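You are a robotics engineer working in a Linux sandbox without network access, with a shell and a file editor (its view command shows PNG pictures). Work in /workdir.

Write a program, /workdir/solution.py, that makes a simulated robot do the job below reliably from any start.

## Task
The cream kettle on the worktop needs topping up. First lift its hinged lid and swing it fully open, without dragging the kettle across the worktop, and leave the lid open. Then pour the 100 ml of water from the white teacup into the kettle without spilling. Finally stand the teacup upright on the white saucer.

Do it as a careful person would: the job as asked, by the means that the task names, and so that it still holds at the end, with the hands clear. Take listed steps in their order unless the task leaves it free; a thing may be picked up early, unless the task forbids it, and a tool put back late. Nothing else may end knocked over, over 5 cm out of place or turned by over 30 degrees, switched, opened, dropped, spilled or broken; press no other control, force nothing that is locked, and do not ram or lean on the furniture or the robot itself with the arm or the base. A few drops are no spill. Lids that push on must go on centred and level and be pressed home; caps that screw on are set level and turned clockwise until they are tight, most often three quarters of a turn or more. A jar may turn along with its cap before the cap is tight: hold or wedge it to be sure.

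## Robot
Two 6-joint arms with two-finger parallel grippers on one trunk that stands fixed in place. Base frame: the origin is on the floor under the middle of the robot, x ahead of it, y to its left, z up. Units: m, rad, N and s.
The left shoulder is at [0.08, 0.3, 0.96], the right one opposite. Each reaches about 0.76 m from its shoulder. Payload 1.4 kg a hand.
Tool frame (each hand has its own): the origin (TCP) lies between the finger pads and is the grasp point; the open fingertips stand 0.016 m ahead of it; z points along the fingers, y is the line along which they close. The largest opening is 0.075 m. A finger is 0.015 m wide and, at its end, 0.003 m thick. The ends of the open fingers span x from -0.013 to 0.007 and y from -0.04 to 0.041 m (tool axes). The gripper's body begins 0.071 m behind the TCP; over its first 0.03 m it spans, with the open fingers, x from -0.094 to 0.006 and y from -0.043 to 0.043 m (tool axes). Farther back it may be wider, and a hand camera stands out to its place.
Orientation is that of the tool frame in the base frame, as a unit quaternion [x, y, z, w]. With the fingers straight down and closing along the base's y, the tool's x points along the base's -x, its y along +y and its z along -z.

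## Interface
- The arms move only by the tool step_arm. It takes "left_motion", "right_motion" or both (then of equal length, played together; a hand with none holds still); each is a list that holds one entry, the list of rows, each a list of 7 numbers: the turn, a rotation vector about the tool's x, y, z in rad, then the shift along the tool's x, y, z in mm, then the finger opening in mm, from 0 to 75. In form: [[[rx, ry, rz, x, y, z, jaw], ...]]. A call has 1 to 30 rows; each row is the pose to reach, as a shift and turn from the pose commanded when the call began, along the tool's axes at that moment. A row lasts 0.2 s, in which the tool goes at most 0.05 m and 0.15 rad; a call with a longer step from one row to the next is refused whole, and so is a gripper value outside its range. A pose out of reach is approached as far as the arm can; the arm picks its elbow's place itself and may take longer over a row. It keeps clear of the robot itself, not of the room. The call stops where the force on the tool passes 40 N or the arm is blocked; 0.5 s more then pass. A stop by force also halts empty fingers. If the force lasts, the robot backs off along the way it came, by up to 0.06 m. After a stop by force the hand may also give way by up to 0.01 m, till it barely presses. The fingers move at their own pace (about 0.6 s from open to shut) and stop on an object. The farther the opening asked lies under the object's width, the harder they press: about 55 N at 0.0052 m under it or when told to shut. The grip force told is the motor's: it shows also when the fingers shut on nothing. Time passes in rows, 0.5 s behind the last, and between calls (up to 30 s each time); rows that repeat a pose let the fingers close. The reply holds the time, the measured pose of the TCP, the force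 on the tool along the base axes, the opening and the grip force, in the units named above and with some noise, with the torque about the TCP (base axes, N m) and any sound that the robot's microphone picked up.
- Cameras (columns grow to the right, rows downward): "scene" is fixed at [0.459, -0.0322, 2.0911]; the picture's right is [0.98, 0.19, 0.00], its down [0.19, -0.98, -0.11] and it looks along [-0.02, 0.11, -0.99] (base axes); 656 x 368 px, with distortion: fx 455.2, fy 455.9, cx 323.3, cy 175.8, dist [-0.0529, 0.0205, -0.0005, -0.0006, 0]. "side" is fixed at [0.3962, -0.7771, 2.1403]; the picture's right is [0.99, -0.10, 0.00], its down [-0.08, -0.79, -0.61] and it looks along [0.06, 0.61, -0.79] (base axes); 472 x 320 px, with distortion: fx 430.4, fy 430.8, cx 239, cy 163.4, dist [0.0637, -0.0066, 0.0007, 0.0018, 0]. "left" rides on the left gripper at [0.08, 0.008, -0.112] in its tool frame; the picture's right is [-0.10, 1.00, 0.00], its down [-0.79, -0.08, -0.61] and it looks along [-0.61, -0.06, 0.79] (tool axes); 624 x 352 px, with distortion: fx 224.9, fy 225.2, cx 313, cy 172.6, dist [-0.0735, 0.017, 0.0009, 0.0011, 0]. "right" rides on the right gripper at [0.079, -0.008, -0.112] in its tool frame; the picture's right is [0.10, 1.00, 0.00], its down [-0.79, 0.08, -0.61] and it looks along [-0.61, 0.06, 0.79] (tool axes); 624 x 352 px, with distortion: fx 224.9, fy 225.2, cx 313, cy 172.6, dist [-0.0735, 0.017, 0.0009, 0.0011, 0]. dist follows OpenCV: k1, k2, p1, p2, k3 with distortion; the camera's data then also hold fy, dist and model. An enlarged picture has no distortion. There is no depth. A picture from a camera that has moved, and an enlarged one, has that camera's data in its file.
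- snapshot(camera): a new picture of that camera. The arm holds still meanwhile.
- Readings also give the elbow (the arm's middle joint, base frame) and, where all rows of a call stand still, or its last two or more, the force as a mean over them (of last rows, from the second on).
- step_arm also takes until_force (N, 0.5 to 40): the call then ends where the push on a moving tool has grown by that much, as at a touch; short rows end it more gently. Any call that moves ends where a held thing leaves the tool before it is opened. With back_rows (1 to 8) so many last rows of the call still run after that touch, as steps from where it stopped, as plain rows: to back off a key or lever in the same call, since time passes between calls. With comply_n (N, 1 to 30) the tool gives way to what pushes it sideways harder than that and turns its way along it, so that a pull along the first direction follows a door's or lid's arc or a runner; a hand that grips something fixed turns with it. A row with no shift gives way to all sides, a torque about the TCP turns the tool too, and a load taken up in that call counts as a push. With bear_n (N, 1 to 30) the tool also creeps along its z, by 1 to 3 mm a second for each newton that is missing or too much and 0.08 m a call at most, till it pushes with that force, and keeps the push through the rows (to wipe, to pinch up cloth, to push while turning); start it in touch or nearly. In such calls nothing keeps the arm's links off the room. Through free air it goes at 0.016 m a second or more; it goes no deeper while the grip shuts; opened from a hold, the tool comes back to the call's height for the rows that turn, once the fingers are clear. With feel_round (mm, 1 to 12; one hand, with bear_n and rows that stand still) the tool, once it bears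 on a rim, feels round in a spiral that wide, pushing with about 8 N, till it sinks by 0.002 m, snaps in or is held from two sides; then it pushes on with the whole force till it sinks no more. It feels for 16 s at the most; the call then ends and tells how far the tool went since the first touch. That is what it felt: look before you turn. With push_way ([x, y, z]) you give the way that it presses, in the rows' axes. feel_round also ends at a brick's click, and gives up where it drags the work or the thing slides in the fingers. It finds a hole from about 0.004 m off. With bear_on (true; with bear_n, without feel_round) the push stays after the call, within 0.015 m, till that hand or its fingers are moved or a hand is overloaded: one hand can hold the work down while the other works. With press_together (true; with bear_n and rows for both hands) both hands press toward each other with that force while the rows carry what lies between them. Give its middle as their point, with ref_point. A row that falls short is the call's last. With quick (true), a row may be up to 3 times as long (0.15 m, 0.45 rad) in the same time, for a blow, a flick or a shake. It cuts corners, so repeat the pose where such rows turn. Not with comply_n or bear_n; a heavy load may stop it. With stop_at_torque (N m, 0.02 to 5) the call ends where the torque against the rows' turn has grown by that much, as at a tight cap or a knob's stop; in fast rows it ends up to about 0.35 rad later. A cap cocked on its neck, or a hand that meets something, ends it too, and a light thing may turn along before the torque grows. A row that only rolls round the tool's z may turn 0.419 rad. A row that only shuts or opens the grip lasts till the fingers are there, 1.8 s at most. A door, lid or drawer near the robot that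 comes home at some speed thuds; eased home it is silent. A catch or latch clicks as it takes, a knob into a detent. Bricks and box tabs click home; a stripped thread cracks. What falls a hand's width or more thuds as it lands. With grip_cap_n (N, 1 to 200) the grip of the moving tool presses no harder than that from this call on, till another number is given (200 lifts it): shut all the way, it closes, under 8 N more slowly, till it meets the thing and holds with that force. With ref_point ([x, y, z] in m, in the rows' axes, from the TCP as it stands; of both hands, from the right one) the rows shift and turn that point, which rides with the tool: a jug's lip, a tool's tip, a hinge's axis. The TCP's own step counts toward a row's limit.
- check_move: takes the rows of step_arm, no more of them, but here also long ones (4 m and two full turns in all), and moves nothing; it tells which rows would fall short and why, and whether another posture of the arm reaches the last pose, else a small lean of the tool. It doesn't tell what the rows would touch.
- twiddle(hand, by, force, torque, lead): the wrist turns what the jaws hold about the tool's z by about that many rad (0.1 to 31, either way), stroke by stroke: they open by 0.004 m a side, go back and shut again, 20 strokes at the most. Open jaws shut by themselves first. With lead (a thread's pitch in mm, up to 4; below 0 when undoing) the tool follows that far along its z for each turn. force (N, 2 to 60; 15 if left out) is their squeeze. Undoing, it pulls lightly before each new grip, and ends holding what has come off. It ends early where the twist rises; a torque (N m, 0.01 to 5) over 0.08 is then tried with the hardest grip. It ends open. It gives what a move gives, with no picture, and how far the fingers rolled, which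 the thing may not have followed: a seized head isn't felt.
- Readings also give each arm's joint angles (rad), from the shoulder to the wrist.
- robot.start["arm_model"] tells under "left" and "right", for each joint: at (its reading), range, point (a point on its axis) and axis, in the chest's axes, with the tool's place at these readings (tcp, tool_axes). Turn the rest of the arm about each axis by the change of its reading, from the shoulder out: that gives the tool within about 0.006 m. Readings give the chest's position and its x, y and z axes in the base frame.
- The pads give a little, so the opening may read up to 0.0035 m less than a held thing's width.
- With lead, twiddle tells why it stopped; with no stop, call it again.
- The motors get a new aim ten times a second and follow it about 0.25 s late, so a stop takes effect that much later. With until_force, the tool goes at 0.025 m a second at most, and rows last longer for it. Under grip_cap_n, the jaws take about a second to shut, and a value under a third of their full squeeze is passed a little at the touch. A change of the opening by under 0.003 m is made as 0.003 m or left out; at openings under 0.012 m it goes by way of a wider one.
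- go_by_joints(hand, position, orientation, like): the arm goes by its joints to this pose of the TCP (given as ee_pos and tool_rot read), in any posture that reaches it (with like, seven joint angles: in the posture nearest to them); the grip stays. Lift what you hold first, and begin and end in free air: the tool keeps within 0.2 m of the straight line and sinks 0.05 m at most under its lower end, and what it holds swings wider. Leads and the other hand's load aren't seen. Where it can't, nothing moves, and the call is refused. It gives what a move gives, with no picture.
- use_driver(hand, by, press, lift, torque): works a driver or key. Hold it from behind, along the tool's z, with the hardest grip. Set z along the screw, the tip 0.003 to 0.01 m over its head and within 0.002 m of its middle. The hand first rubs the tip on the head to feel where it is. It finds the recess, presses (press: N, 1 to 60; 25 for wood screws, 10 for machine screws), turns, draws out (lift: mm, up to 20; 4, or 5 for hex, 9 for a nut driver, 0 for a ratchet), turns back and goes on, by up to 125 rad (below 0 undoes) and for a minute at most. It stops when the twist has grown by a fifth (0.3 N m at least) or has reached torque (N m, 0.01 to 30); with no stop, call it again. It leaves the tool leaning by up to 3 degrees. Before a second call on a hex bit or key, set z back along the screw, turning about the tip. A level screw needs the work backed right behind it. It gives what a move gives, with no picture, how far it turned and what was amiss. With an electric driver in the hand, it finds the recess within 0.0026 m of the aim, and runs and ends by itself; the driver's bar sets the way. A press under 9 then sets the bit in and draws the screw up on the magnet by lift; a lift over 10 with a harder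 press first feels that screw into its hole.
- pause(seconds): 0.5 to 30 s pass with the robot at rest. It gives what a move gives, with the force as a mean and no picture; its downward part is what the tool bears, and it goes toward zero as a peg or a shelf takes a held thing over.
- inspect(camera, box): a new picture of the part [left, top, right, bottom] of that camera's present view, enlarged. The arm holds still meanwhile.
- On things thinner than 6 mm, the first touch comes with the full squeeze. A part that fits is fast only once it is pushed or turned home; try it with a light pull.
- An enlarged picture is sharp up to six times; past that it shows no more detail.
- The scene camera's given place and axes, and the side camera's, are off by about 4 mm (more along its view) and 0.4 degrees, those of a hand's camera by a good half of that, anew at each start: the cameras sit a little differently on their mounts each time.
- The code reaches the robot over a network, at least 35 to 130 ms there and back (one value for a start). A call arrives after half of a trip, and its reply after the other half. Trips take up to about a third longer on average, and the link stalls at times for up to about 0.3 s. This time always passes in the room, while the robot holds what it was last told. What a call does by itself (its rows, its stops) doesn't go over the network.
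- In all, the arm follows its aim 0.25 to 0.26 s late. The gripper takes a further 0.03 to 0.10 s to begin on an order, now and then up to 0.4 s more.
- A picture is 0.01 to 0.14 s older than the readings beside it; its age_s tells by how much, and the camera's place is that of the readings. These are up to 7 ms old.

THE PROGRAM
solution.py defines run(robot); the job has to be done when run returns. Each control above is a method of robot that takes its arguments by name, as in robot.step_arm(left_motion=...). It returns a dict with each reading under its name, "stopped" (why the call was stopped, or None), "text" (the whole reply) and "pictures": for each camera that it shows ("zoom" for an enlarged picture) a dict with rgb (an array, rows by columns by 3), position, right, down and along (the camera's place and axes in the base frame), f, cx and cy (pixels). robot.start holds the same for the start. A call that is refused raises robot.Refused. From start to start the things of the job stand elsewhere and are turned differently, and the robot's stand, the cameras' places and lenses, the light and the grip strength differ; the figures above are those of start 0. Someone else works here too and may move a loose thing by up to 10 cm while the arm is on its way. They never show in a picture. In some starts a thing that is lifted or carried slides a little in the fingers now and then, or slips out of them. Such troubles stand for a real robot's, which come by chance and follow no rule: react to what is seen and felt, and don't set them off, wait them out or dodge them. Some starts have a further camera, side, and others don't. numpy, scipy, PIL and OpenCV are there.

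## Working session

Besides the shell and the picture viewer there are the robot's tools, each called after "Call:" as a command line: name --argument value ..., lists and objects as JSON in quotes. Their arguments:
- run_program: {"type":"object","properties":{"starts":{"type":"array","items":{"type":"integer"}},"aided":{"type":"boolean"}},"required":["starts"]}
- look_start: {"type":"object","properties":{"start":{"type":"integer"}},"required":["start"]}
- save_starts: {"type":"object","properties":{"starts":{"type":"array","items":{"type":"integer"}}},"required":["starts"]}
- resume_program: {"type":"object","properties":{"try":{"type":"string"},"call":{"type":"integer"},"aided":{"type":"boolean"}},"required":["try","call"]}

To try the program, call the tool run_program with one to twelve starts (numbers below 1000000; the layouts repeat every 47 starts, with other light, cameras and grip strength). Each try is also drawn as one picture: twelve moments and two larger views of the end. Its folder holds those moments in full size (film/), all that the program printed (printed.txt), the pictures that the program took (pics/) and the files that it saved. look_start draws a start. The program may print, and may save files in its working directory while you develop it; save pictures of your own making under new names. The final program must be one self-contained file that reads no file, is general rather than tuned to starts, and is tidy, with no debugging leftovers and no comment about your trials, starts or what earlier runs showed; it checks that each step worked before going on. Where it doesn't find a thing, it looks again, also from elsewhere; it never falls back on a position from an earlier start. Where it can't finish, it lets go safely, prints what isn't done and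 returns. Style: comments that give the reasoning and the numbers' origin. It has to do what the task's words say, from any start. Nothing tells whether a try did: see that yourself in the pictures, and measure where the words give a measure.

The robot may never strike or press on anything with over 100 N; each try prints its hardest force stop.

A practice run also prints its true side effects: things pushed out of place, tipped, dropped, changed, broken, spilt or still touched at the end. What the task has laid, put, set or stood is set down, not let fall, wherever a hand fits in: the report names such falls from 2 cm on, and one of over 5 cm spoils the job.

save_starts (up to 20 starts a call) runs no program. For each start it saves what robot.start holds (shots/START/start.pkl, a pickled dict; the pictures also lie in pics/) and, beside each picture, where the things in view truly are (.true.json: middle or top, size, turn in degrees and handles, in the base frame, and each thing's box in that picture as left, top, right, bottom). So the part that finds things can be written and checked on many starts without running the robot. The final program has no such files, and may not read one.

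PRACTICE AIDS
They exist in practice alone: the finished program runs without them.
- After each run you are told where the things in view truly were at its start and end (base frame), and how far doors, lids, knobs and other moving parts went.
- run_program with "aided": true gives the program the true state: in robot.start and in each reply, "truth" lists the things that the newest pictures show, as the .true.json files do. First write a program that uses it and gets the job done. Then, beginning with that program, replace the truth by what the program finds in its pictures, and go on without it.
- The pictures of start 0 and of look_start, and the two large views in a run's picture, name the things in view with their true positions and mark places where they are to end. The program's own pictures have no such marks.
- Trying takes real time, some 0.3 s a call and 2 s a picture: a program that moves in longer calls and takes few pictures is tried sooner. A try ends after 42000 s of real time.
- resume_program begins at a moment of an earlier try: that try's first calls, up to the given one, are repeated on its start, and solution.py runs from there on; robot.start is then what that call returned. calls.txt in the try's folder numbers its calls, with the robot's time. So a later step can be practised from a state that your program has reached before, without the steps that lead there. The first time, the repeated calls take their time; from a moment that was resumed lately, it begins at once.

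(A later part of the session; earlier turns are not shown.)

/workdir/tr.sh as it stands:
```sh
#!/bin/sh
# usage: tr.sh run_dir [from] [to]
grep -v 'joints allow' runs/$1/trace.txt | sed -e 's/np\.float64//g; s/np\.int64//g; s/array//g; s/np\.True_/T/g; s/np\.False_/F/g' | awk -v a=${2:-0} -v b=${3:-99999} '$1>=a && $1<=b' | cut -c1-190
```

```bash
cd /workdir && cat src/g_job.py
```

```text
# ---------------------------------------------------------------------------- the job

PULLS = 6.0 * 1.15 ** np.arange(8)      # on the knob; in small steps, since what is left over flings the lid
TWIST = 0.6             # N m; about what the pads hold
LIGHT_SQUEEZE = 8       # lets the knob pivot between the pads with 1 N on the kettle, which slides at 2.5 N
LID_DOWN = deg(1.5)     # between latched and lying on the catch, at 3 degrees
RESTING = 4.0           # on the kettle between pulls
CUP_WEIGHT = 1.8        # between empty and full, by how far the arm sags


def strength(lead, extra=0.0):
    """The most force of which lead is the lead for each newton, on top of an extra lead. The robot ends
    a call where a joint trails by 0.5 rad, or where the force with the joints' friction reads 40 N."""
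    return min(np.min((0.47 - np.sign(lead) * extra) / np.maximum(np.abs(lead), 1e-6)), 28.0)


class Job(Scout):

    def __init__(self, robot):
        super().__init__(robot)
        self.grip = self.taken_from = None      # how and where the held cup was picked up
        self.unlatched = self.fit_to_pour = self.poured = False
        self.effort = 1.0                       # how many times PULLS the catch is tried with
        self.pours = (None, None)               # a pose of the kettle, and each grip's cost of pouring there

    # ---- the lid

    def lid_is_open(self):
        """Whether enlarged pictures show the lid standing at its stop; the estimate follows the answer."""
        self.find("kettle")
        self.sight.loosen("kettle", six(0.002, 0, 0, 0.03))
        pictures, shares = list(self.close_ups("kettle")), []
        for angle in (LID_DOWN, LID_OPEN):
            self.sight.reset("lid", deg(1.5), angle)
            found = np.reshape([self.sight.fit(picture, ["kettle"]).support["lid"] for picture in pictures], (-1, 2))
            shares.append(found[:, 0] @ found[:, 1] / max(found[:, 1].sum(), LEAST_OUTLINE))
        # The open kettle's dark mouth passes for half of a shut lid.
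        is_open = shares[1] > max(0.6 * shares[0], 0.2)
        self.sight.reset("lid", deg(1.5), LID_OPEN if is_open else LID_DOWN)
        return is_open

    def hold_kettle(self, hand, hold, pose, start):
        """Take hold of the kettle's handle, or bear on its spout."""
        if hold is ON_HANDLE:
            self.reach(hand, "kettle", start, pose, hold.jaw)
            self.set_jaw(hand, 0.0)
            if abs(self.width(hand) - 2 * KETTLE_HANDLE_R) > 0.007:
                raise Setback("the fingers missed the kettle's handle")
        else:
            self.reach(hand, "kettle", start, raised(pose, 0.004), hold.jaw)
        self.way_out[hand] = self.way_out[hand][:2] + (RESTING * Z,)
        self.lean(hand, -RESTING * Z)
        if (self.tool(hand) @ np.r_[hold.point, 1])[2] < WORKTOP + (pose @ np.r_[hold.point, 1])[2] - 0.01:
            raise Setback("the fingers slid off the kettle's " + hold.name)

    def take_knob(self, hand, grip, squeeze):
        pose = on_knob(grip, self.sight.lid)
        self.reach(hand, "kettle", raised(backed(pose, STAND_OFF), 0.008), pose, KNOB_JAW)
        self.set_jaw(hand, 0.0, squeeze)
        self.check_knob(hand)

    def check_knob(self, hand):
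        if abs(self.width(hand) - 2 * KNOB_R) > 0.007:
            raise Setback("the knob isn't in the fingers")

    def unlatch(self):
        plan = plan_unlatching(self.sight)
        if not plan:
            raise Setback("the arms can't both get to the kettle where it stands")
        hand, grip, hold, pose, start = plan
        self.hold_kettle(other(hand), hold, pose, start)
        self.take_knob(hand, grip, FULL_SQUEEZE)
        self.unlatched = True       # the swing finds out if it isn't so
        self.work_catch(hand, grip, hold)
        self.clear_hands()

    def work_catch(self, hand, grip, hold):
        """Pull and twist the knob ever harder, and press with the other hand meanwhile, until the knob
        stays up. The soft arm stores the pull like a spring, so each is brief and taken back at once."""
        holder, kettle, shut = other(hand), self.sight.pose("kettle"), self.tool(hand)
        # The pads pass on a twist only across the line along which they close.
        axis = kettle[:3, :3] @ heading(grip[0])
        pull, twist = self.lead(hand, Z, KNOB_IN_HAND), self.lead(hand, torque=TWIST * np.sin(grip[0]) * axis)
        through = carry(inverse(self.tool(holder)) @ kettle, hold.through[None])[0]
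        press, rest = self.lead(holder, kettle[:3, :3] @ hold.force, through), self.joints(holder)
        resting, last, limit = rest + self.lead(holder, -RESTING * Z), self.joints(hand), shut[2, 3] + 0.005
        # The kettle's own weight holds it down against some 5 N of the pull.
        for force in np.minimum(self.effort * PULLS, min(strength(pull, twist), strength(press) + 5.0)):
            # The twist is renewed as far as the knob has slipped round, but not so far that it slips out.
            slip = np.clip(to_vector(self.tool(hand)[:3, :3] @ shut[:3, :3].T) @ axis, -deg(10), deg(10))
            base = self.readings(hand, frame(rot(axis, slip) @ shut[:3, :3], shut[:3, 3]))
            taut, hard = base + twist + 3.0 * pull, base + twist + force * pull
            down = rest + np.clip(force, 8.0, strength(press)) * press
            # The arm takes three rows to build up the whole force.
            self.play({hand: [last, taut] + 4 * [hard] + [taut, taut], holder: [resting] + 6 * [down] + [resting]})
            last = taut
            self.check_knob(hand)
            # While the catch holds, the pads give by 3 mm at first and 2 mm a pull at most; the freed
            # knob jumps by 5 mm or more.
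            if self.tool(hand)[2, 3] > limit:
                break
            limit = min(self.tool(hand)[2, 3] + 0.0035, shut[2, 3] + 0.008)
        else:
            # By now the twist is spent, so harder pulls need a new grip.
            self.effort = min(2.0 * self.effort, 3.0)
        self.play({hand: np.linspace(last, base + pull, 4), holder: 4 * [resting]})

    def swing(self, hand, poses, start, end, tries=5):
        """Take the lid from the angle start to end with the tool poses that poses(angle) gives in the
        kettle's frame. A few newtons against its stop would drag the kettle, so the last of the way is
        measured by the hand's camera. From 3 degrees short of its stop it goes home by itself."""
        angles, aim_at = deg(np.arange(0, 95, 0.5)), min(end, LID_OPEN - deg(8))
        places = np.array([poses(angle)[:3, 3] for angle in angles])
        for _ in range(tries):
            kettle = self.sight.pose("kettle")
            path = self.readings(hand, kettle @ np.array([poses(angle) for angle in np.linspace(start, aim_at, 16)]))
            self.follow(hand, path[1:], 0.03, 0.35, start=path[0])
            self.sight.reset("lid", deg(3), angles[np.linalg.norm(carry(kettle, places) - self.tool(hand)[:3, 3], axis=1).argmin()])
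            self.sight.loosen("kettle", six(0.001, 0, 0, 0.01))
            self.accept(self.snapshot(hand), "kettle")
            if self.sight.lid > end - deg(2):
                break
            start, aim_at = aim_at, aim_at + min(end - self.sight.lid, deg(10))

    def push_lid(self, hand, push, end):
        """Take the lid over from the other hand and push it on to the angle end."""
        start = self.sight.lid - deg(3)
        self.reach(hand, "kettle", backed(under_lid(push, start), STAND_OFF), under_lid(push, start), 0.0)
        self.park(other(hand))
        self.swing(hand, lambda angle: under_lid(push, angle), start, end)
        away = -0.045 * self.sight.pose("kettle")[:3, 0] if end == LID_OPEN else -STAND_OFF * self.tool(hand)[:3, 2]
        self.way_out[hand] = (0.0, away + (0.01 if end == LID_OPEN else -0.003) * Z, None)

    def open_lid(self):
        if self.lid_is_open():
            return
        if not self.unlatched:
            self.unlatch()
            self.sight.reset("lid", deg(1.5), LID_DOWN)
            self.find("kettle")
        plan = plan_swing(self.sight)
        if not plan:
            raise Setback("no arm can swing the lid where the kettle stands")
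        hand, grip, reach, pushes = plan
        self.take_knob(hand, grip, LIGHT_SQUEEZE)
        # A first short way pulls with up to 6 N if the catch still holds, less than the kettle weighs.
        self.swing(hand, lambda angle: on_knob(grip, angle), self.sight.lid, deg(17), tries=2)
        self.check_knob(hand)
        if self.sight.lid < deg(9):
            self.unlatched = False
            raise Setback("the lid's catch still holds")
        self.swing(hand, lambda angle: on_knob(grip, angle), self.sight.lid, reach)
        self.check_knob(hand)
        lid = self.sight.pose("kettle") @ lid_swing(self.sight.lid)
        self.way_out[hand] = (KNOB_JAW, 0.008 * lid[:3, 2] - STAND_OFF * self.tool(hand)[:3, 2], None)
        for push, end in pushes:
            hand = other(hand)
            self.push_lid(hand, push, end)
        self.clear_hands()
        if not self.lid_is_open():
            raise Setback("the lid didn't stay open")

    # ---- handling the cup

    def holds_cup(self):
        hand = self.sight.holder
        return hand is not None and self.width(hand) > self.grip.width[0]

    def cup(self):
        return self.sight.frames({hand: self.joints(hand) for hand in SIDE})["cup"]

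    def watch_held(self, target=None, needed=False):
        """Measure how the cup sits in the fingers, where it may slide, and where the target is."""
        hand = self.sight.holder
        if not self.holds_cup():
            raise Setback("the cup slipped out of the fingers")
        # The load bends the wrist by up to 2 degrees more than its readings tell.
        self.sight.loosen((hand, "play"), deg([0.1, 0.2, 0.3, 0.8, 0.3, 0.3]))
        self.sight.loosen("cup", six(0.001, 0.001, 0.02, 0.02))
        picture = self.snapshot(hand)
        best = self.sight.fit(picture, ["cup"])
        for slide in (0.003, 0.008):
            # Between the pads it can only pivot and slide; that is believed where it fits clearly better.
            axes, place = self.sight.pose("cup")[:3, :3], self.sight.pose("cup")[:3, 3]
            self.sight.loosen("cup", slide * np.array([np.r_[X @ axes, 0, 0, 0], np.r_[Z @ axes, 0, 0, 0],
                                                       50 * np.r_[np.cross(Y, place) @ axes, Y @ axes]]))
            tried = self.sight.fit(picture, ["cup"])
            best = tried if tried.support["cup"][0] > best.support["cup"][0] + 0.06 else best
        if best.support["cup"][0] >= 0.3:
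            self.sight.mean, self.sight.cov = best.mean, best.cov
        elif best.support["cup"][1] >= LEAST_OUTLINE:
            raise Setback("the cup isn't seen in the fingers")
        if target:
            self.sight.loosen(target, six(0.0015, 0, 0, 0.02))
            # The cup hides much from the hand's camera, so the fixed cameras have the first word.
            fixed = self.confirm(target) if needed else None
            own = fixed is not False and self.accept(picture, target, self.sight.base)
            if fixed is False or (needed and not fixed and not own):
                raise Setback("the %s isn't where it was" % target)

    def take_cup(self, plan):
        if not plan.picks:
            raise Setback("no arm can take the cup where it stands")
        _, hand, kind, place, self.fit_to_pour = plan.picks[0]
        self.grip, turn = CUP_GRIPS[kind], frame(rot(Z, TURNS[place]))
        self.reach(hand, "cup", turn @ self.grip.start, turn @ self.grip.tool, self.grip.jaw)
        self.taken_from = self.sight.pose("cup")
        self.set_jaw(hand, 0.0)
        if not self.grip.width[0] < self.width(hand) < self.grip.width[1]:
            raise Setback("the fingers missed the cup")
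        self.sight.put("cup", inverse(self.tool(hand)) @ self.taken_from, six(0.002, 0.002, 0.03, 0.05), hand)
        self.lean(hand, CUP_WEIGHT * Z, self.sight.pose("cup")[:3, 3])
        for height in (0.02, LIFT):
            self.settle(hand, raised(self.taken_from, height) @ inverse(self.sight.pose("cup")), within=0.005, tries=2)
            self.watch_held()
        self.way_out[hand] = None

    def put_cup(self, plan):
        """Stand the held cup at the plan's best place."""
        hand = self.sight.holder
        stands = plan.set_downs(hand, self.grip, self.sight.pose("cup"), self.cup())
        if not len(stands):
            raise Setback("the %s arm has nowhere to put the cup" % hand)
        on_saucer = np.allclose(stands[0][:3, 3], well(self.sight), atol=0.005)
        target = "saucer" if on_saucer else None

        def tool_at(height):
            stand = frame(stands[0][:3, :3], well(self.sight)) if on_saucer else stands[0]
            return raised(stand, height) @ inverse(self.sight.pose("cup"))

        self.travel(hand, lambda: tool_at(LIFT), lambda needed: self.watch_held(target, needed))
        self.settle(hand, tool_at(0.018), within=0.003)
        self.watch_held(target)
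        self.settle(hand, tool_at(0.005), within=0.002)
        self.lower_and_release(hand, tool_at(0.0)[2, 3])

    def lower_and_release(self, hand, height):
        """Hand the weight over in small steps until the cup sinks no more. The force reading is too
        rough to feel it; in free air a step sinks the hand by 3 mm or more, once friction is overcome."""
        heights = [self.tool(hand)[2, 3]]
        while len(heights) < 4 or (len(heights) < 14 and heights[-4] - heights[-1] > 0.003):
            self.lean(hand, -CUP_WEIGHT / 3 * Z, self.sight.pose("cup")[:3, 3])
            heights.append(self.tool(hand)[2, 3])
        if heights[-1] > height + 0.013:
            self.glide(hand, raised(self.tool(hand), LIFT))
            raise Setback("the cup met something on its way down")
        cup = self.cup()
        away = self.tool(hand)[:3, :3] @ (inverse(self.grip.tool) @ self.grip.start)[:3, 3]
        self.way_out[hand] = (self.grip.jaw, away + 0.005 * Z, None)
        foot = np.r_[cup[:2, 3], WORKTOP + WELL_FLOOR * (np.linalg.norm((cup[:3, 3] - well(self.sight))[:2]) < WELL_R)]
        self.sight.put("cup", frame(rot(Z, np.arctan2(cup[1, 0], cup[0, 0])), foot), six(0.004, 0, 0, 0.06))
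        self.park(hand)

    # ---- pouring and serving

    def pour_costs(self):
        kettle = self.sight.pose("kettle")
        if self.pours[0] is None or np.dot(gap(kettle, self.pours[0]), [1, 0.1]) > 0.012:
            costs = {}
            for hand in SIDE:
                room = Room(self.sight, hand)
                room.poses.pop("cup", None)
                costs.update({(hand, k): plan_pour(room, inverse(grip.tool))[0] for k, grip in enumerate(POURING_GRIPS)})
            self.pours = (kettle, costs)
        return self.pours[1]

    def plan_pour(self, hand):
        ways = plan_pour(self.room(hand), self.sight.pose("cup"))[1]
        if ways is None:
            self.fit_to_pour = False
            raise Setback("the arm can't pour with the cup held like this")
        return ways

    def tip_cup(self):
        hand = self.sight.holder
        ways = self.plan_pour(hand)

        def tool_at(way):
            return pouring(self.sight.pose("kettle"), way) @ inverse(self.sight.pose("cup"))

        self.travel(hand, lambda: tool_at(ways[0]), lambda needed: self.watch_held("kettle", needed))
        self.watch_held("kettle", True)
        self.settle(hand, tool_at(ways[0]), within=0.004)
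        path = self.readings(hand, tool_at(np.concatenate([np.linspace(a, b, 6)[1:] for a, b in zip(ways, ways[1:])])))
        upright = self.joints(hand)
        # In one brisk sweep: a thin, slow stream clings to the cup and runs off its foot.
        self.follow(hand, path, speed=0.15, spin=0.6)
        self.watch_held()
        self.settle(hand, tool_at(ways[-1]), within=0.01, tries=2)
        self.note(self.robot.pause(seconds=2.0))
        self.poured = self.cup()[2, 2] < np.cos(deg(86))
        self.follow(hand, np.r_[path[-2::-1], [upright]], speed=0.1, spin=0.5)
        if not self.poured:
            raise Setback("the cup didn't tip far enough")

    def pour(self):
        for _ in range(5):
            if self.poured:
                return
            self.find("kettle")
            if not self.sight.holder:
                self.find("saucer")
                self.find("cup", full=True)
            plan = CupPlan(self.sight, self.taken_from if self.sight.holder else self.cup(), self.pour_costs())
            if not self.sight.holder:
                self.take_cup(plan)
            if self.fit_to_pour:
                self.tip_cup()
            else:
                self.put_cup(plan)
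        raise Setback("the cup didn't get into a grip to pour from")

    def serve(self):
        for _ in range(5):
            self.find("saucer")
            if not self.sight.holder:
                self.find("cup")
                # The saucer's well leaves the cup's foot 10 mm of play.
                if np.linalg.norm((self.cup()[:3, 3] - well(self.sight))[:2]) < 0.012:
                    return
            plan = CupPlan(self.sight, self.taken_from if self.sight.holder else self.cup())
            if not self.sight.holder:
                self.take_cup(plan)
            self.put_cup(plan)
        raise Setback("the cup didn't get onto the saucer")

    # ---- after a setback

    def clear_hands(self):
        """Free and park each hand that doesn't hold the cup."""
        hand = self.sight.holder
        if hand and not self.holds_cup():
            cup = self.cup()
            self.sight.put("cup", standing(*cup[:2, 3], np.arctan2(cup[1, 0], cup[0, 0])), six(0.01, 0, 0, 0.2))
            self.way_out[hand] = self.way_out[hand] or (self.grip.jaw, 0.02 * Z, None)
        # The hand on the knob goes first, while the other still steadies the kettle.
        free = sorted((hand for hand in SIDE if hand != self.sight.holder), key=lambda h: -self.tool(h)[2, 3])
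        for hand in free:
            self.leave(hand)
        for hand in free if self.sight.edge else ():
            self.park(hand)

    def recover(self):
        self.sight.failed_aims += [self.last_aim] * bool(self.last_aim)
        self.last_aim = None
        self.clear_hands()

    def give_up(self):
        if self.holds_cup():
            self.put_cup(CupPlan(self.sight, self.taken_from))
        self.clear_hands()


def attempt(robot, action):
    """Whether an action went through."""
    try:
        action()
        return True
    except (Setback, robot.Refused) as trouble:
        print("Setback:", trouble)
        return False


def run(robot):
    job = Job(robot)
    steps = [("finding the things", job.survey), ("opening the lid", job.open_lid),
             ("pouring the water", job.pour), ("standing the cup on the saucer", job.serve),
             ("leaving the lid open", job.open_lid)]
    for index, (_, step) in enumerate(steps):
        for _ in range(6):
            if attempt(robot, step):
                break
            attempt(robot, job.recover)
        else:
            any(attempt(robot, job.give_up) for _ in range(3))
            print("Not done:", ", ".join(name for name, _ in steps[index:]))
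            return
    print("Done: the lid is open, the water is in the kettle and the cup stands on the saucer.")
```

```bash
cd /workdir && ./tr.sh 055_start17 | grep -v ' fit ' | head -120; cat runs/055_start17/printed.txt | head -30
```

```text
  0  survey
  4   find kettle
  7    = [0.611 0.023 0.91 ] 45
  8   find saucer
 11    = [ 0.485 -0.353  0.91 ] -1
 11   find cup
 14    marks 8 scene now 47 best 47 at 0 other 0 len [172. 172.]
 14    marks 9 side now 43 best 43 at 2 other 19 len [124. 132.]
 14    = [0.599 0.27  0.91 ] 129
 24  open_lid
 24   lid_is_open
 24    find kettle
 26     = [0.61  0.022 0.91 ] 45
 28    = False
 28   unlatch
 28    plan ('left', ([270.,  80.,   0.]), 'spout', ([ 0.933, -0.25 , -0.259]))
 28    hold_kettle right
 28     reach right kettle
 41      = [ 0.3  0.2 -1.2]
 42     lean right [-0. -0. -4.] [ 0.5 -0.4 -2.6]
 42     = (([-0.065, -0.   ,  0.196]), 0.0)
 42    reach left kettle
 55     = [-0.1 -0.5  0.6]
 57    knob w23 a0.3 [-15   5 220] [-79   5 203] roll -1 TRUE lid 0.0 piv [0.65, 0.067, 1.109] tilt 0 yaw 45.0
 57    work_catch left
 59     knob w23 a0.8 [-15   5 221] [-78   4 203] roll -2 TRUE lid 0.1 piv [0.65, 0.067, 1.109] tilt 0 yaw 45.0
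 61     knob w23 a1.7 [-14   5 222] [-78   5 203] roll -3 TRUE lid 0.1 piv [0.65, 0.067, 1.109] tilt 0 yaw 45.0
 63     knob w23 a2.1 [-14   5 222] [-78   4 203] roll -3 TRUE lid 0.1 piv [0.65, 0.067, 1.109] tilt 0 yaw 45.0
 65     knob w23 a1.5 [-14   5 222] [-78   4 202] roll -5 TRUE lid 0.1 piv [0.65, 0.067, 1.109] tilt 0 yaw 46.0
 67     knob w23 a1.9 [-15   5 222] [-78   5 203] roll -6 TRUE lid 0.1 piv [0.65, 0.067, 1.109] tilt 0 yaw 46.0
 69     knob w22 a2.2 [-14   4 223] [-78   5 202] roll -8 TRUE lid 0.1 piv [0.65, 0.067, 1.109] tilt 0 yaw 46.0
 71     knob w22 a2.8 [-14   5 223] [-78   4 203] roll -10 TRUE lid 0.0 piv [0.65, 0.067, 1.109] tilt 0 yaw 46.0
 72        ! ['stopped in row 11 (left hand): the held thing left the tool; the commanded pose is now the measured one']
 72     RAISED Setback('the arm stopped (stopped in row 11 (left hand): the held thing left the tool; the commanded pose is now the measured one)')
 72    RAISED Setback('the arm stopped (stopped in row 11 (left hand): the held thing left the tool; the commanded pose is now the measured one)')
 72   RAISED Setback('the arm stopped (stopped in row 11 (left hand): the held thing left the tool; the commanded pose is now the measured one)')
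 72  clear_hands
 75   lean right [0. 0. 4.] [ 4.6  2.9 20.2]
 78  open_lid
 78   lid_is_open
 78    find kettle
 80     = [0.61  0.022 0.91 ] 45
 82    = False
 82   plan ('left', ([255.019,  80.006,  -0.   ]), '82', [])
 82   reach left kettle
 97    = [-0.8 -0.9  0.1]
 99   knob w24 a2.5 [-10   4 222] [-667 -148  211] roll -1 TRUE lid 2.9 piv [0.65, 0.066, 1.109] tilt 0 yaw 45.0
 99   swing left
101    = 17.0
102   knob w24 a17.4 [ -2   5 239] [-666 -156  211] roll -17 TRUE lid 17.5 piv [0.649, 0.066, 1.109] tilt 0 yaw 45.0
102   swing left
108    = 80.5
109   knob w23 a81.9 [ 68   4 273] [-667 -157  211] roll -76 TRUE lid 80.0 piv [0.65, 0.066, 1.109] tilt 0 yaw 44.0
109   clear_hands
112   lid_is_open
112    find kettle
114     = [0.608 0.022 0.91 ] 44
116    = True
116  pour
116   find kettle
118    = [0.608 0.022 0.91 ] 44
118   find saucer
120    = [ 0.484 -0.352  0.91 ] -0
120   find cup
122    marks 49 scene now 49 best 49 at 0 other 2 len [170. 170.]
122    = [0.598 0.27  0.91 ] 129
122   take_cup
122    reach left cup
125     marks 51 left now 31 best 31 at 358 other 5 len [68. 70.]
127     marks 52 left now 35 best 35 at 2 other 5 len [64. 66.]
129     marks 53 left now 62 best 62 at 0 other 7 len [110. 110.]
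132     marks 54 left now 58 best 58 at 0 other 10 len [122. 122.]
134     marks 55 left now 64 best 64 at 0 other 11 len [136. 136.]
135     = [ 1.3  0.  -0.4]
137    lean left [0.  0.  1.8] [ 0.  -0.2  0.8]
142    = (((4.804925653698399), 'left', 1, (0), T), 0.0111, ([ 0.001,  0.   ,  0.   ,  0.004,  0.001, -0.018]))
142   tip_cup
160       ! ["left hand out of reach, approached as far as the arm can: row 14 (row 14: the arm can't take that pose from this posture; short by 0.005 m and 0.087 rad)"]
160  serve
160   find saucer
162    = [ 0.484 -0.352  0.91 ] -0
162   put_cup
175    lower_and_release left
176     lean left [-0.  -0.  -0.6] [-0.1 -0.6  0.4]
177     lean left [-0.  -0.  -0.6] [0.4 0.3 0.5]
178     lean left [-0.  -0.  -0.6] [ 0.2 -0.3 -1.2]
182    = [ 0.449 -0.054  0.91 ] 160
182   find saucer
184    = [ 0.484 -0.352  0.91 ] -1
184   find cup
186    marks 75 scene now 53 best 53 at 0 other 7 len [140. 140.]
186    = [ 0.453 -0.052  0.91 ] 162
186   take_cup
186    reach right cup
191     marks 78 right now 43 best 43 at 0 other 19 len [128. 128.]
193     marks 79 right now 61 best 61 at 0 other 7 len [96. 96.]
195     marks 80 right now 60 best 60 at 0 other 12 len [102. 102.]
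197     marks 81 right now 51 best 51 at 0 other 12 len [120. 120.]
198     = [-0.8  0.6  1.1]
200    lean right [0.  0.  1.8] [ 1.2 -0.1  0.4]
206    = (((2.0), 'right', 0, (0), F), 0.0108, ([-0.004,  0.001,  0.005, -0.004,  0.127, -0.02 ]))
206   put_cup
219    lower_and_release right
220     lean right [-0.  -0.  -0.6] [-1.2 -0.3 -4.5]
221     lean right [-0.  -0.  -0.6] [0.  0.5 0. ]
222     lean right [-0.  -0.  -0.6] [ 0.   0.1 -0. ]
223     lean right [-0.  -0.  -0.6] [-0.4  0.4 -1. ]
226    = [ 0.48  -0.351  0.919] 162
226   find saucer
228    = [ 0.483 -0.353  0.91 ] -0
228   find cup
230    marks 92 scene now 79 best 79 at 0 other 3 len [170. 170.]
230    = [ 0.483 -0.352  0.919] 162
230  open_lid
230   lid_is_open
230    find kettle
235     = [0.636 0.015 0.91 ] 64
237    = False
237   plan ('left', ([240.018,  80.006,  -0.   ]), '82', [])
237   reach left kettle
Setback: the arm stopped (stopped in row 11 (left hand): the held thing left the tool; the commanded pose is now the measured one)
Done: the lid is open, the water is in the kettle and the cup stands on the saucer.
```

```bash
cd /workdir && cat src/d_l_lid_plans.py src/e_rig.py
```

```text
# ---------------------------------------------------------------------------- choosing how to open the lid
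# The lid has a catch that takes more than the kettle weighs, so one hand holds the kettle down while
# the other frees the lid. From there it swings easily, in a grip chosen anew, and it stays up only at
# its stop. Where the knob leaves the arm's reach on the way, the other hand pushes on from underneath.

KNOB_JAW, HANDLE_JAW = 0.045, 0.046         # 11 mm to spare on each side
KNOB_IN_HAND = np.array([-0.002, 0.0, 0.005])   # well on the pads, with the fingertips 2 mm or more over the lid
FINGERTIP = np.array([0.003, 0.0, 0.014])
SPOUT_TOP = np.array([-0.065, 0.0, 0.1955])     # where FINGERTIP is when it bears on the middle of the spout
SWING = np.r_[deg([9, 17, 23, 30, 40, 50, 60, 71]), LID_OPEN]
STAND_OFF = 0.055


def backed(poses, distance):
    return poses @ shift([0, 0, -distance])


def raised(poses, height):
    return shift(height * Z) @ poses


def on_knob(grip, angle):
    """Tool pose in the kettle's frame. A grip is an azimuth, the fingers' tilt to the shut lid, and
    the rate at which that tilt changes as the lid swings, the knob pivoting between the pads."""
    azimuth, tilt, pivot = np.moveaxis(np.asarray(grip), -1, 0)
    return lid_swing(angle) @ frame(aim(azimuth, tilt + pivot * angle, 0.0), KNOB) @ shift(-KNOB_IN_HAND)


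def knob_ease(room, grips, angle):
    """Worth of having the hand in these grips with the lid at this angle."""
    poses, balls = on_knob(grips, angle), hand_balls(2 * KNOB_R)
    worth = ease(room, room.poses["kettle"] @ poses, KNOB_JAW, touching=("knob", "lid"), lid=angle)
    over_lid = (to_lid(carry(inverse(lid_swing(angle)) @ poses, balls[:, :3])) - balls[:, 3]).min(-1)
    return np.where(over_lid > 0.001, worth, -np.inf)


def knob_grips(room, pivots):
    """All grips with these pivots that the hand can come to, and their worth so far."""
    grips = np.stack(grid(deg(np.arange(0, 360, 7.5)), deg([52, 62, 72, 80, 87, 93, 98]), pivots), -1)
    worth = ease(room, room.poses["kettle"] @ backed(on_knob(grips, 0.0), STAND_OFF), KNOB_JAW, lid=0.0)
    grips, worth = grips[np.isfinite(worth)], worth[np.isfinite(worth)]
    return grips, np.minimum(worth, knob_ease(room, grips, 0.0))


def steepness(grips):
    """The price of steep fingers, which hold less of the knob's rim, and of those that point upward,
    which reach up to 28 mm farther but skim the lid."""
    return 0.6 * np.maximum(deg(72) - grips[:, 1], 0) + 1.2 * np.maximum(grips[:, 1] - deg(87), 0)


# How to hold the kettle down: its name, the opening on the way, the point of contact in the tool
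# frame, and in the kettle's frame the force for each newton of pull on the knob and a point on its
# line. That line meets the foot well ahead of its middle, so that the kettle stands flat before the
# catch gives and after. At the handle this takes a torque, which the pads pass on.
Hold = namedtuple("Hold", "name jaw point force through")
ON_SPOUT = Hold("spout", 0.0, FINGERTIP, np.array([0.19, 0.0, -1.1]), SPOUT_TOP)
ON_HANDLE = Hold("handle", HANDLE_JAW, -0.003 * X, -0.85 * Z, -0.05 * X)


def holding_poses():
    """For each hold, tool poses in the kettle's frame, the poses from which they are reached, their worth."""
    azimuth, tilt, roll = grid(deg(np.arange(0, 360, 7.5)), deg([45, 55, 65, 75, 83, 92, 102]), deg([0, -35, 35, -70, 70]))
    # Fingers that point upward reach farthest; they end short of the middle and lie on the spout's rim.
    upward = np.maximum(tilt - deg(83), 0)[:, None] / deg(19)
    spots = SPOUT_TOP + upward * (0.006 * Z - 0.008 * heading(azimuth))
    spout = frame(aim(azimuth, tilt, roll), spots) @ shift(-ON_SPOUT.point)
    yield ON_SPOUT, spout, raised(backed(spout, 0.02), 0.025), 1.0 - 0.2 * np.abs(roll) - 1.5 * upward[:, 0]
    # The pads lie flat on the handle's upper bar, as near to the kettle as they can.
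    azimuth, tilt, side, x = grid(deg(np.arange(90, 271, 7.5)), deg([35, 45, 55, 65, 75, 85, 97]), [1, -1], [0.088, 0.096, 0.104])
    fingers = aim(azimuth, tilt, 0.0)[..., 2]
    closing = side[:, None] * unit(np.cross(X, fingers))
    bar = np.c_[x, 0 * x, np.interp(x, *KETTLE_HANDLE[:3, ::2].T)]
    handle = frame(np.stack([np.cross(closing, fingers), closing, fingers], -1), bar) @ shift(-ON_HANDLE.point)
    yield ON_HANDLE, handle, backed(handle, STAND_OFF), 25 * (0.088 - x) - 1.5 * np.maximum(tilt - deg(75), 0)


def plan_unlatching(sight):
    """The best pair: the hand and grip for the knob, the other hand's hold, its pose and where that begins."""
    kettle, best, plan = sight.pose("kettle"), -np.inf, None
    for hand in SIDE:
        room, holds = Room(sight, other(hand)), []
        for hold, poses, starts, worth in holding_poses():
            worth = worth + np.minimum(ease(room, kettle @ starts, hold.jaw, lid=0.0),
                                       ease(room, kettle @ poses, hold.jaw, lid=deg(6), touching=("kettle",) * (hold is ON_SPOUT)))
            keep = np.argsort(-worth)[:min(np.isfinite(worth).sum(), 150)]
            holds += [(hold, poses[keep], starts[keep], worth[keep])] * (len(keep) > 0)
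        room = Room(sight, hand)
        grips, worth = knob_grips(room, [0.0])
        # Only fingers that come along the hinge can twist the knob, which helps before the catch gives
        # and keeps the lid from flying up after.
        worth = np.minimum(worth, knob_ease(room, grips, deg(9))) - steepness(grips) - 2.5 * np.cos(grips[:, 0]) ** 2
        for i in np.argsort(-worth):
            if worth[i] + 3.0 <= best:
                break
            poses = on_knob(grips[i], 0.0)
            stops = sight.readings_for(hand, kettle @ np.array([backed(poses, STAND_OFF), poses, on_knob(grips[i], deg(12))]))[0]
            for hold, poses, starts, alone in holds:
                both = np.min([ease(Room(sight, other(hand), q, KNOB_JAW), kettle @ poses, hold.jaw, lid=0.0,
                                    touching=("kettle",)) for q in stops], 0) + alone + worth[i] - 2.0
                if both.max() > best:
                    best, k = both.max(), both.argmax()
                    plan = (hand, grips[i], hold, poses[k], starts[k])
    return plan


def under_lid(push, angle):
    """Poses in the kettle's frame at which shut fingers just bear the lid from below. A push is the
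    tool's azimuth, tilt and roll, and how far from the hinge and to the side it ends on the lid."""
    azimuth, tilt, roll, last, side = np.moveaxis(np.asarray(push), -1, 0)
    radius = 0.085 + (last - 0.085) * np.clip(angle / LID_OPEN, 0, 1)
    lid, balls = lid_swing(angle), hand_balls(0.0)
    spot = lid @ shift(np.stack([HINGE[0] - radius, side, LID_UNDERSIDE + 0 * side], -1))
    poses = frame(aim(azimuth, tilt, roll), spot[..., :3, 3]) @ shift(-FINGERTIP)
    p = carry(inverse(lid) @ poses, balls[:, :3])
    beneath = np.maximum(np.hypot(p[..., 0], p[..., 1]) - LID_R, LID_FRONT - p[..., 0]) < balls[:, 3]
    depth = np.where(beneath, p[..., 2] + balls[:, 3] - LID_UNDERSIDE, 0.0).max(-1)
    return shift(-depth[..., None] * lid[:3, 2]) @ poses


def rated_pushes(room, start, end):
    """The pushes that can take the lid over at the angle start and on to end, best first, with their worth."""
    kettle = room.poses["kettle"]
    pushes = np.stack(grid(deg(np.arange(-82.5, 83, 7.5)), deg([65, 80, 92, 104]), deg([0, -45, 45, -80, 80]),
                           [0.08, 0.055, 0.035], [0.0, -0.025, 0.025]), -1)
    alone = Room(room.sight, room.hand)
    stages = [(alone, angle, 0.0) for angle in np.linspace(end, start, 4)]
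    worth = np.full(len(pushes), np.inf)
    for where, angle, back in stages + [(room, start - deg(3), 0.0), (room, start - deg(3), STAND_OFF)]:
        poses = under_lid(pushes, angle)
        here = ease(where, kettle @ backed(poses, back), 0.0, touching=("lid", "knob"), lid=angle)
        # The fingertip, and not an edge farther back, should do the pushing.
        tips = carry(inverse(lid_swing(angle)) @ poses, FINGERTIP[None])[:, 0]
        worth = np.minimum(worth, here - 20 * np.maximum(LID_UNDERSIDE - tips[:, 2] - 0.006, 0))
        pushes, worth = pushes[np.isfinite(worth)], worth[np.isfinite(worth)]
        if not len(pushes):
            return []
    worth += 6 * (pushes[:, 3] - 0.08) - 4 * np.abs(pushes[:, 4])
    return [(worth[i], pushes[i]) for i in np.argsort(-worth)]


def plan_pushes(room, start, relay):
    """The worth of the best way for the room's hand to go on from the angle start, and its pushes with
    the angles at which they end. In a relay it only props the lid, till the other hand is under it too."""
    if not relay:
        return next(((worth, [(push, LID_OPEN)]) for worth, push in rated_pushes(room, start, LID_OPEN)), (-np.inf, []))
    end, ways = start + deg(8), []
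    # The best prop for each side of the lid is tried.
    for worth, prop in {prop[4]: (worth, prop) for worth, prop in rated_pushes(room, start, end)[::-1]}.values():
        q = room.sight.readings_for(room.hand, room.poses["kettle"] @ under_lid(prop, end))[0]
        value, rest = plan_pushes(Room(room.sight, other(room.hand), q, 0.0), end, False)
        ways.append((min(worth, value), [(prop, end)] + rest))
    return max(ways, key=lambda way: way[0], default=(-np.inf, []))


def plan_swing(sight):
    """The best hand and grip to swing the freed lid, how far they get, and the pushes for the rest."""
    kettle, options = sight.pose("kettle"), []
    for hand in SIDE:
        room = Room(sight, hand)
        grips, worth = knob_grips(room, np.r_[np.arange(-1.2, 0.1, 0.15), 0.15, 0.35, 0.6])
        for angle in SWING:
            grips, worth = grips[np.isfinite(worth)], worth[np.isfinite(worth)]
            worth = np.minimum(worth, knob_ease(room, grips, angle))
            # Going all the way is worth most; a pivoting grip is less sure.
            total = worth + (2.5 if angle == LID_OPEN else 2.5 * min(angle, 0.7)) - steepness(grips)
            total -= 0.5 * np.abs(grips[:, 2]) * angle
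            for azimuth in np.unique(grips[np.isfinite(total), 0]) if angle > deg(15) else ():
                i = np.argmax(np.where(grips[:, 0] == azimuth, total, -np.inf))
                options.append((total[i], hand, grips[i], angle))

    best, plan = -np.inf, None
    for relay in (False, True):
        for worth, hand, grip, reach in sorted(options, key=lambda option: -option[0])[:8 if relay else 30]:
            if worth <= best:
                break
            pushes = []
            if reach < LID_OPEN:
                q = sight.readings_for(hand, kettle @ on_knob(grip, reach))[0]
                value, pushes = plan_pushes(Room(sight, other(hand), q, KNOB_JAW), reach, relay)
                worth += (value - 2.0) / 2
            if worth > best:
                best, plan = worth, (hand, grip, reach, pushes)
        if plan:
            return plan


# ---------------------------------------------------------------------------- the robot

# N m for 1 rad, from how far each joint gave way under the forces that the robot reported.
JOINT_STIFFNESS = np.array([80.0, 80.0, 80.0, 10.0, 10.0, 10.0])
FULL_SQUEEZE = 200      # lifts the cap on the grip


class Setback(Exception):
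    """A step didn't work; the message says why."""


def timed(path, clock, times):
    return np.stack([np.interp(times, clock, joint) for joint in np.transpose(path)], -1)


class Rig:
    """The robot's calls, in terms of joint paths, true poses and pictures."""

    def __init__(self, robot):
        self.robot, self.reading, self.sight = robot, robot.start, Sight()
        self.jaw = {hand: JAW_OPEN for hand in SIDE}
        self.fixed_cameras = [c for c in ("scene", "side") if c in robot.start["pictures"]]

    def joints(self, hand):
        return np.delete(np.array(self.reading[hand + "_joint angles"], float), 2)

    def tool(self, hand):
        return self.sight.arm(hand, self.joints(hand))[0]

    def width(self, hand):
        return self.reading[hand + "_width"]

    def note(self, reply):
        if "left_joint angles" in reply and "right_joint angles" in reply:
            self.reading = reply
        return reply

    def wrap(self, camera, data):
        return Picture(camera, data, {h: self.joints(h) for h in SIDE}, {h: self.width(h) for h in SIDE})

    def snapshot(self, camera):
        return self.wrap(camera, self.note(self.robot.snapshot(camera=camera))["pictures"][camera])

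    def close_up(self, camera, point, radius):
        """A fixed camera's enlarged picture of a ball round point; None if that's out of its view."""
        whole = self.wrap(camera, self.robot.start["pictures"][camera])
        uv, depth = whole.pixels(self.sight.camera(whole), np.asarray(point)[None])
        half = radius * whole.focal[0] / depth[0]
        if not whole.inside(uv[0], 0):
            return None
        box = np.r_[np.maximum(uv[0] - half, 0), np.minimum(uv[0] + half, whole.size)]
        reply = self.note(self.robot.inspect(camera=camera, box=[int(round(v)) for v in box]))
        return self.wrap(camera, reply["pictures"]["zoom"])

    def send(self, moves, **options):
        """moves gives each hand's poses and the pose from which they count. Rows count from the last
        command, so counting from the measured pose keeps the lead that sag and friction need."""
        for hand, (poses, origin) in moves.items():
            steps = inverse(origin) @ poses
            jaw = np.full(len(steps), 1000 * self.jaw[hand])
            options[hand + "_motion"] = [np.c_[to_vector(steps[:, :3, :3]), 1000 * steps[:, :3, 3], jaw].tolist()]
        stopped = self.note(self.robot.step_arm(**options))["stopped"]
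        if stopped:
            raise Setback("the arm stopped (%s)" % stopped)

    def follow(self, hand, path, speed=0.2, spin=0.6, start=None):
        """Run along a joint path from start, or from where the arm is, easing in and out."""
        path = np.r_[[self.joints(hand) if start is None else start], path]
        poses = forward(hand, path)[0]
        distance, angle = gap(poses[:-1], poses[1:])
        clock = np.r_[0, np.cumsum(np.maximum(distance / speed, angle / spin) + 1e-6)]
        # Rows last 0.2 s; the pace rises over the first three of a call and falls over its last three.
        calls = int(clock[-1] / 0.2 / 26) + 1
        count = int(np.ceil(clock[-1] / calls / 0.2)) + 3
        pace = np.minimum(np.minimum(np.arange(1, count + 1), np.arange(count, 0, -1)), 4.0)
        origin = poses[0]
        for call in range(calls):
            times = (call + np.cumsum(pace) / pace.sum()) * clock[-1] / calls
            rows = forward(hand, timed(path, clock, times))[0]
            self.send({hand: (rows, origin)})
            origin = rows[-1]

    def play(self, keys):
        """Take both hands as fast as rows allow through joint commands; the first are the present ones."""
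        poses = {hand: forward(hand, q)[0] for hand, q in keys.items()}
        distance, angle = np.max([gap(p[:-1], p[1:]) for p in poses.values()], 0)
        clock = np.r_[0, np.cumsum(np.maximum(distance / 0.045, angle / 0.135) // 1 + 1)]
        times = np.arange(1, clock[-1] + 1)
        self.send({hand: (forward(hand, timed(q, clock, times))[0], poses[hand][0]) for hand, q in keys.items()})

    def readings(self, hand, poses):
        q, space = self.sight.readings_for(hand, poses)
        if space.min() < -0.3:
            raise Setback("the %s arm can't reach that far" % hand)
        return q

    def glide(self, hand, pose, speed=0.06, spin=0.35):
        """Go straight to a true tool pose."""
        self.follow(hand, self.readings(hand, between(self.tool(hand), pose, 12)[1:]), speed, spin)

    def settle(self, hand, pose, within=0.0015, tries=4):
        """Friction leaves the tool some millimetres short; ask for the rest until it is there."""
        for _ in range(tries):
            distance, angle = gap(self.tool(hand), pose)
            if distance < within and angle < deg(2):
                break
            self.glide(hand, pose)

    def lead(self, hand, force=(0, 0, 0), at=(0, 0, 0), torque=(0, 0, 0)):
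        """How far the joints' command has to lead for the hand to exert a torque, and a force at a point
        of its tool frame. Leading in the joints, unlike along the force, adds no sideways push."""
        q = self.joints(hand)
        tool, nudged = forward(hand, q)[0], forward(hand, q + 1e-6 * np.eye(6))[0]
        slopes = np.c_[nudged[:, :3, 3] - tool[:3, 3], to_vector(nudged[:, :3, :3] @ tool[:3, :3].T)] / 1e-6
        return slopes @ np.r_[force, torque + np.cross(tool[:3, :3] @ at, force)] / JOINT_STIFFNESS

    def lean(self, hand, force, at=(0, 0, 0)):
        self.follow(hand, np.linspace(0, 1, 8)[1:, None] * self.lead(hand, force, at) + self.joints(hand), 0.05, 0.3)

    def set_jaw(self, hand, jaw, squeeze=FULL_SQUEEZE):
        if jaw != self.jaw[hand]:
            self.jaw[hand] = jaw
            self.send({hand: (np.tile(np.eye(4), (6, 1, 1)), np.eye(4))}, grip_cap_n=squeeze)
```

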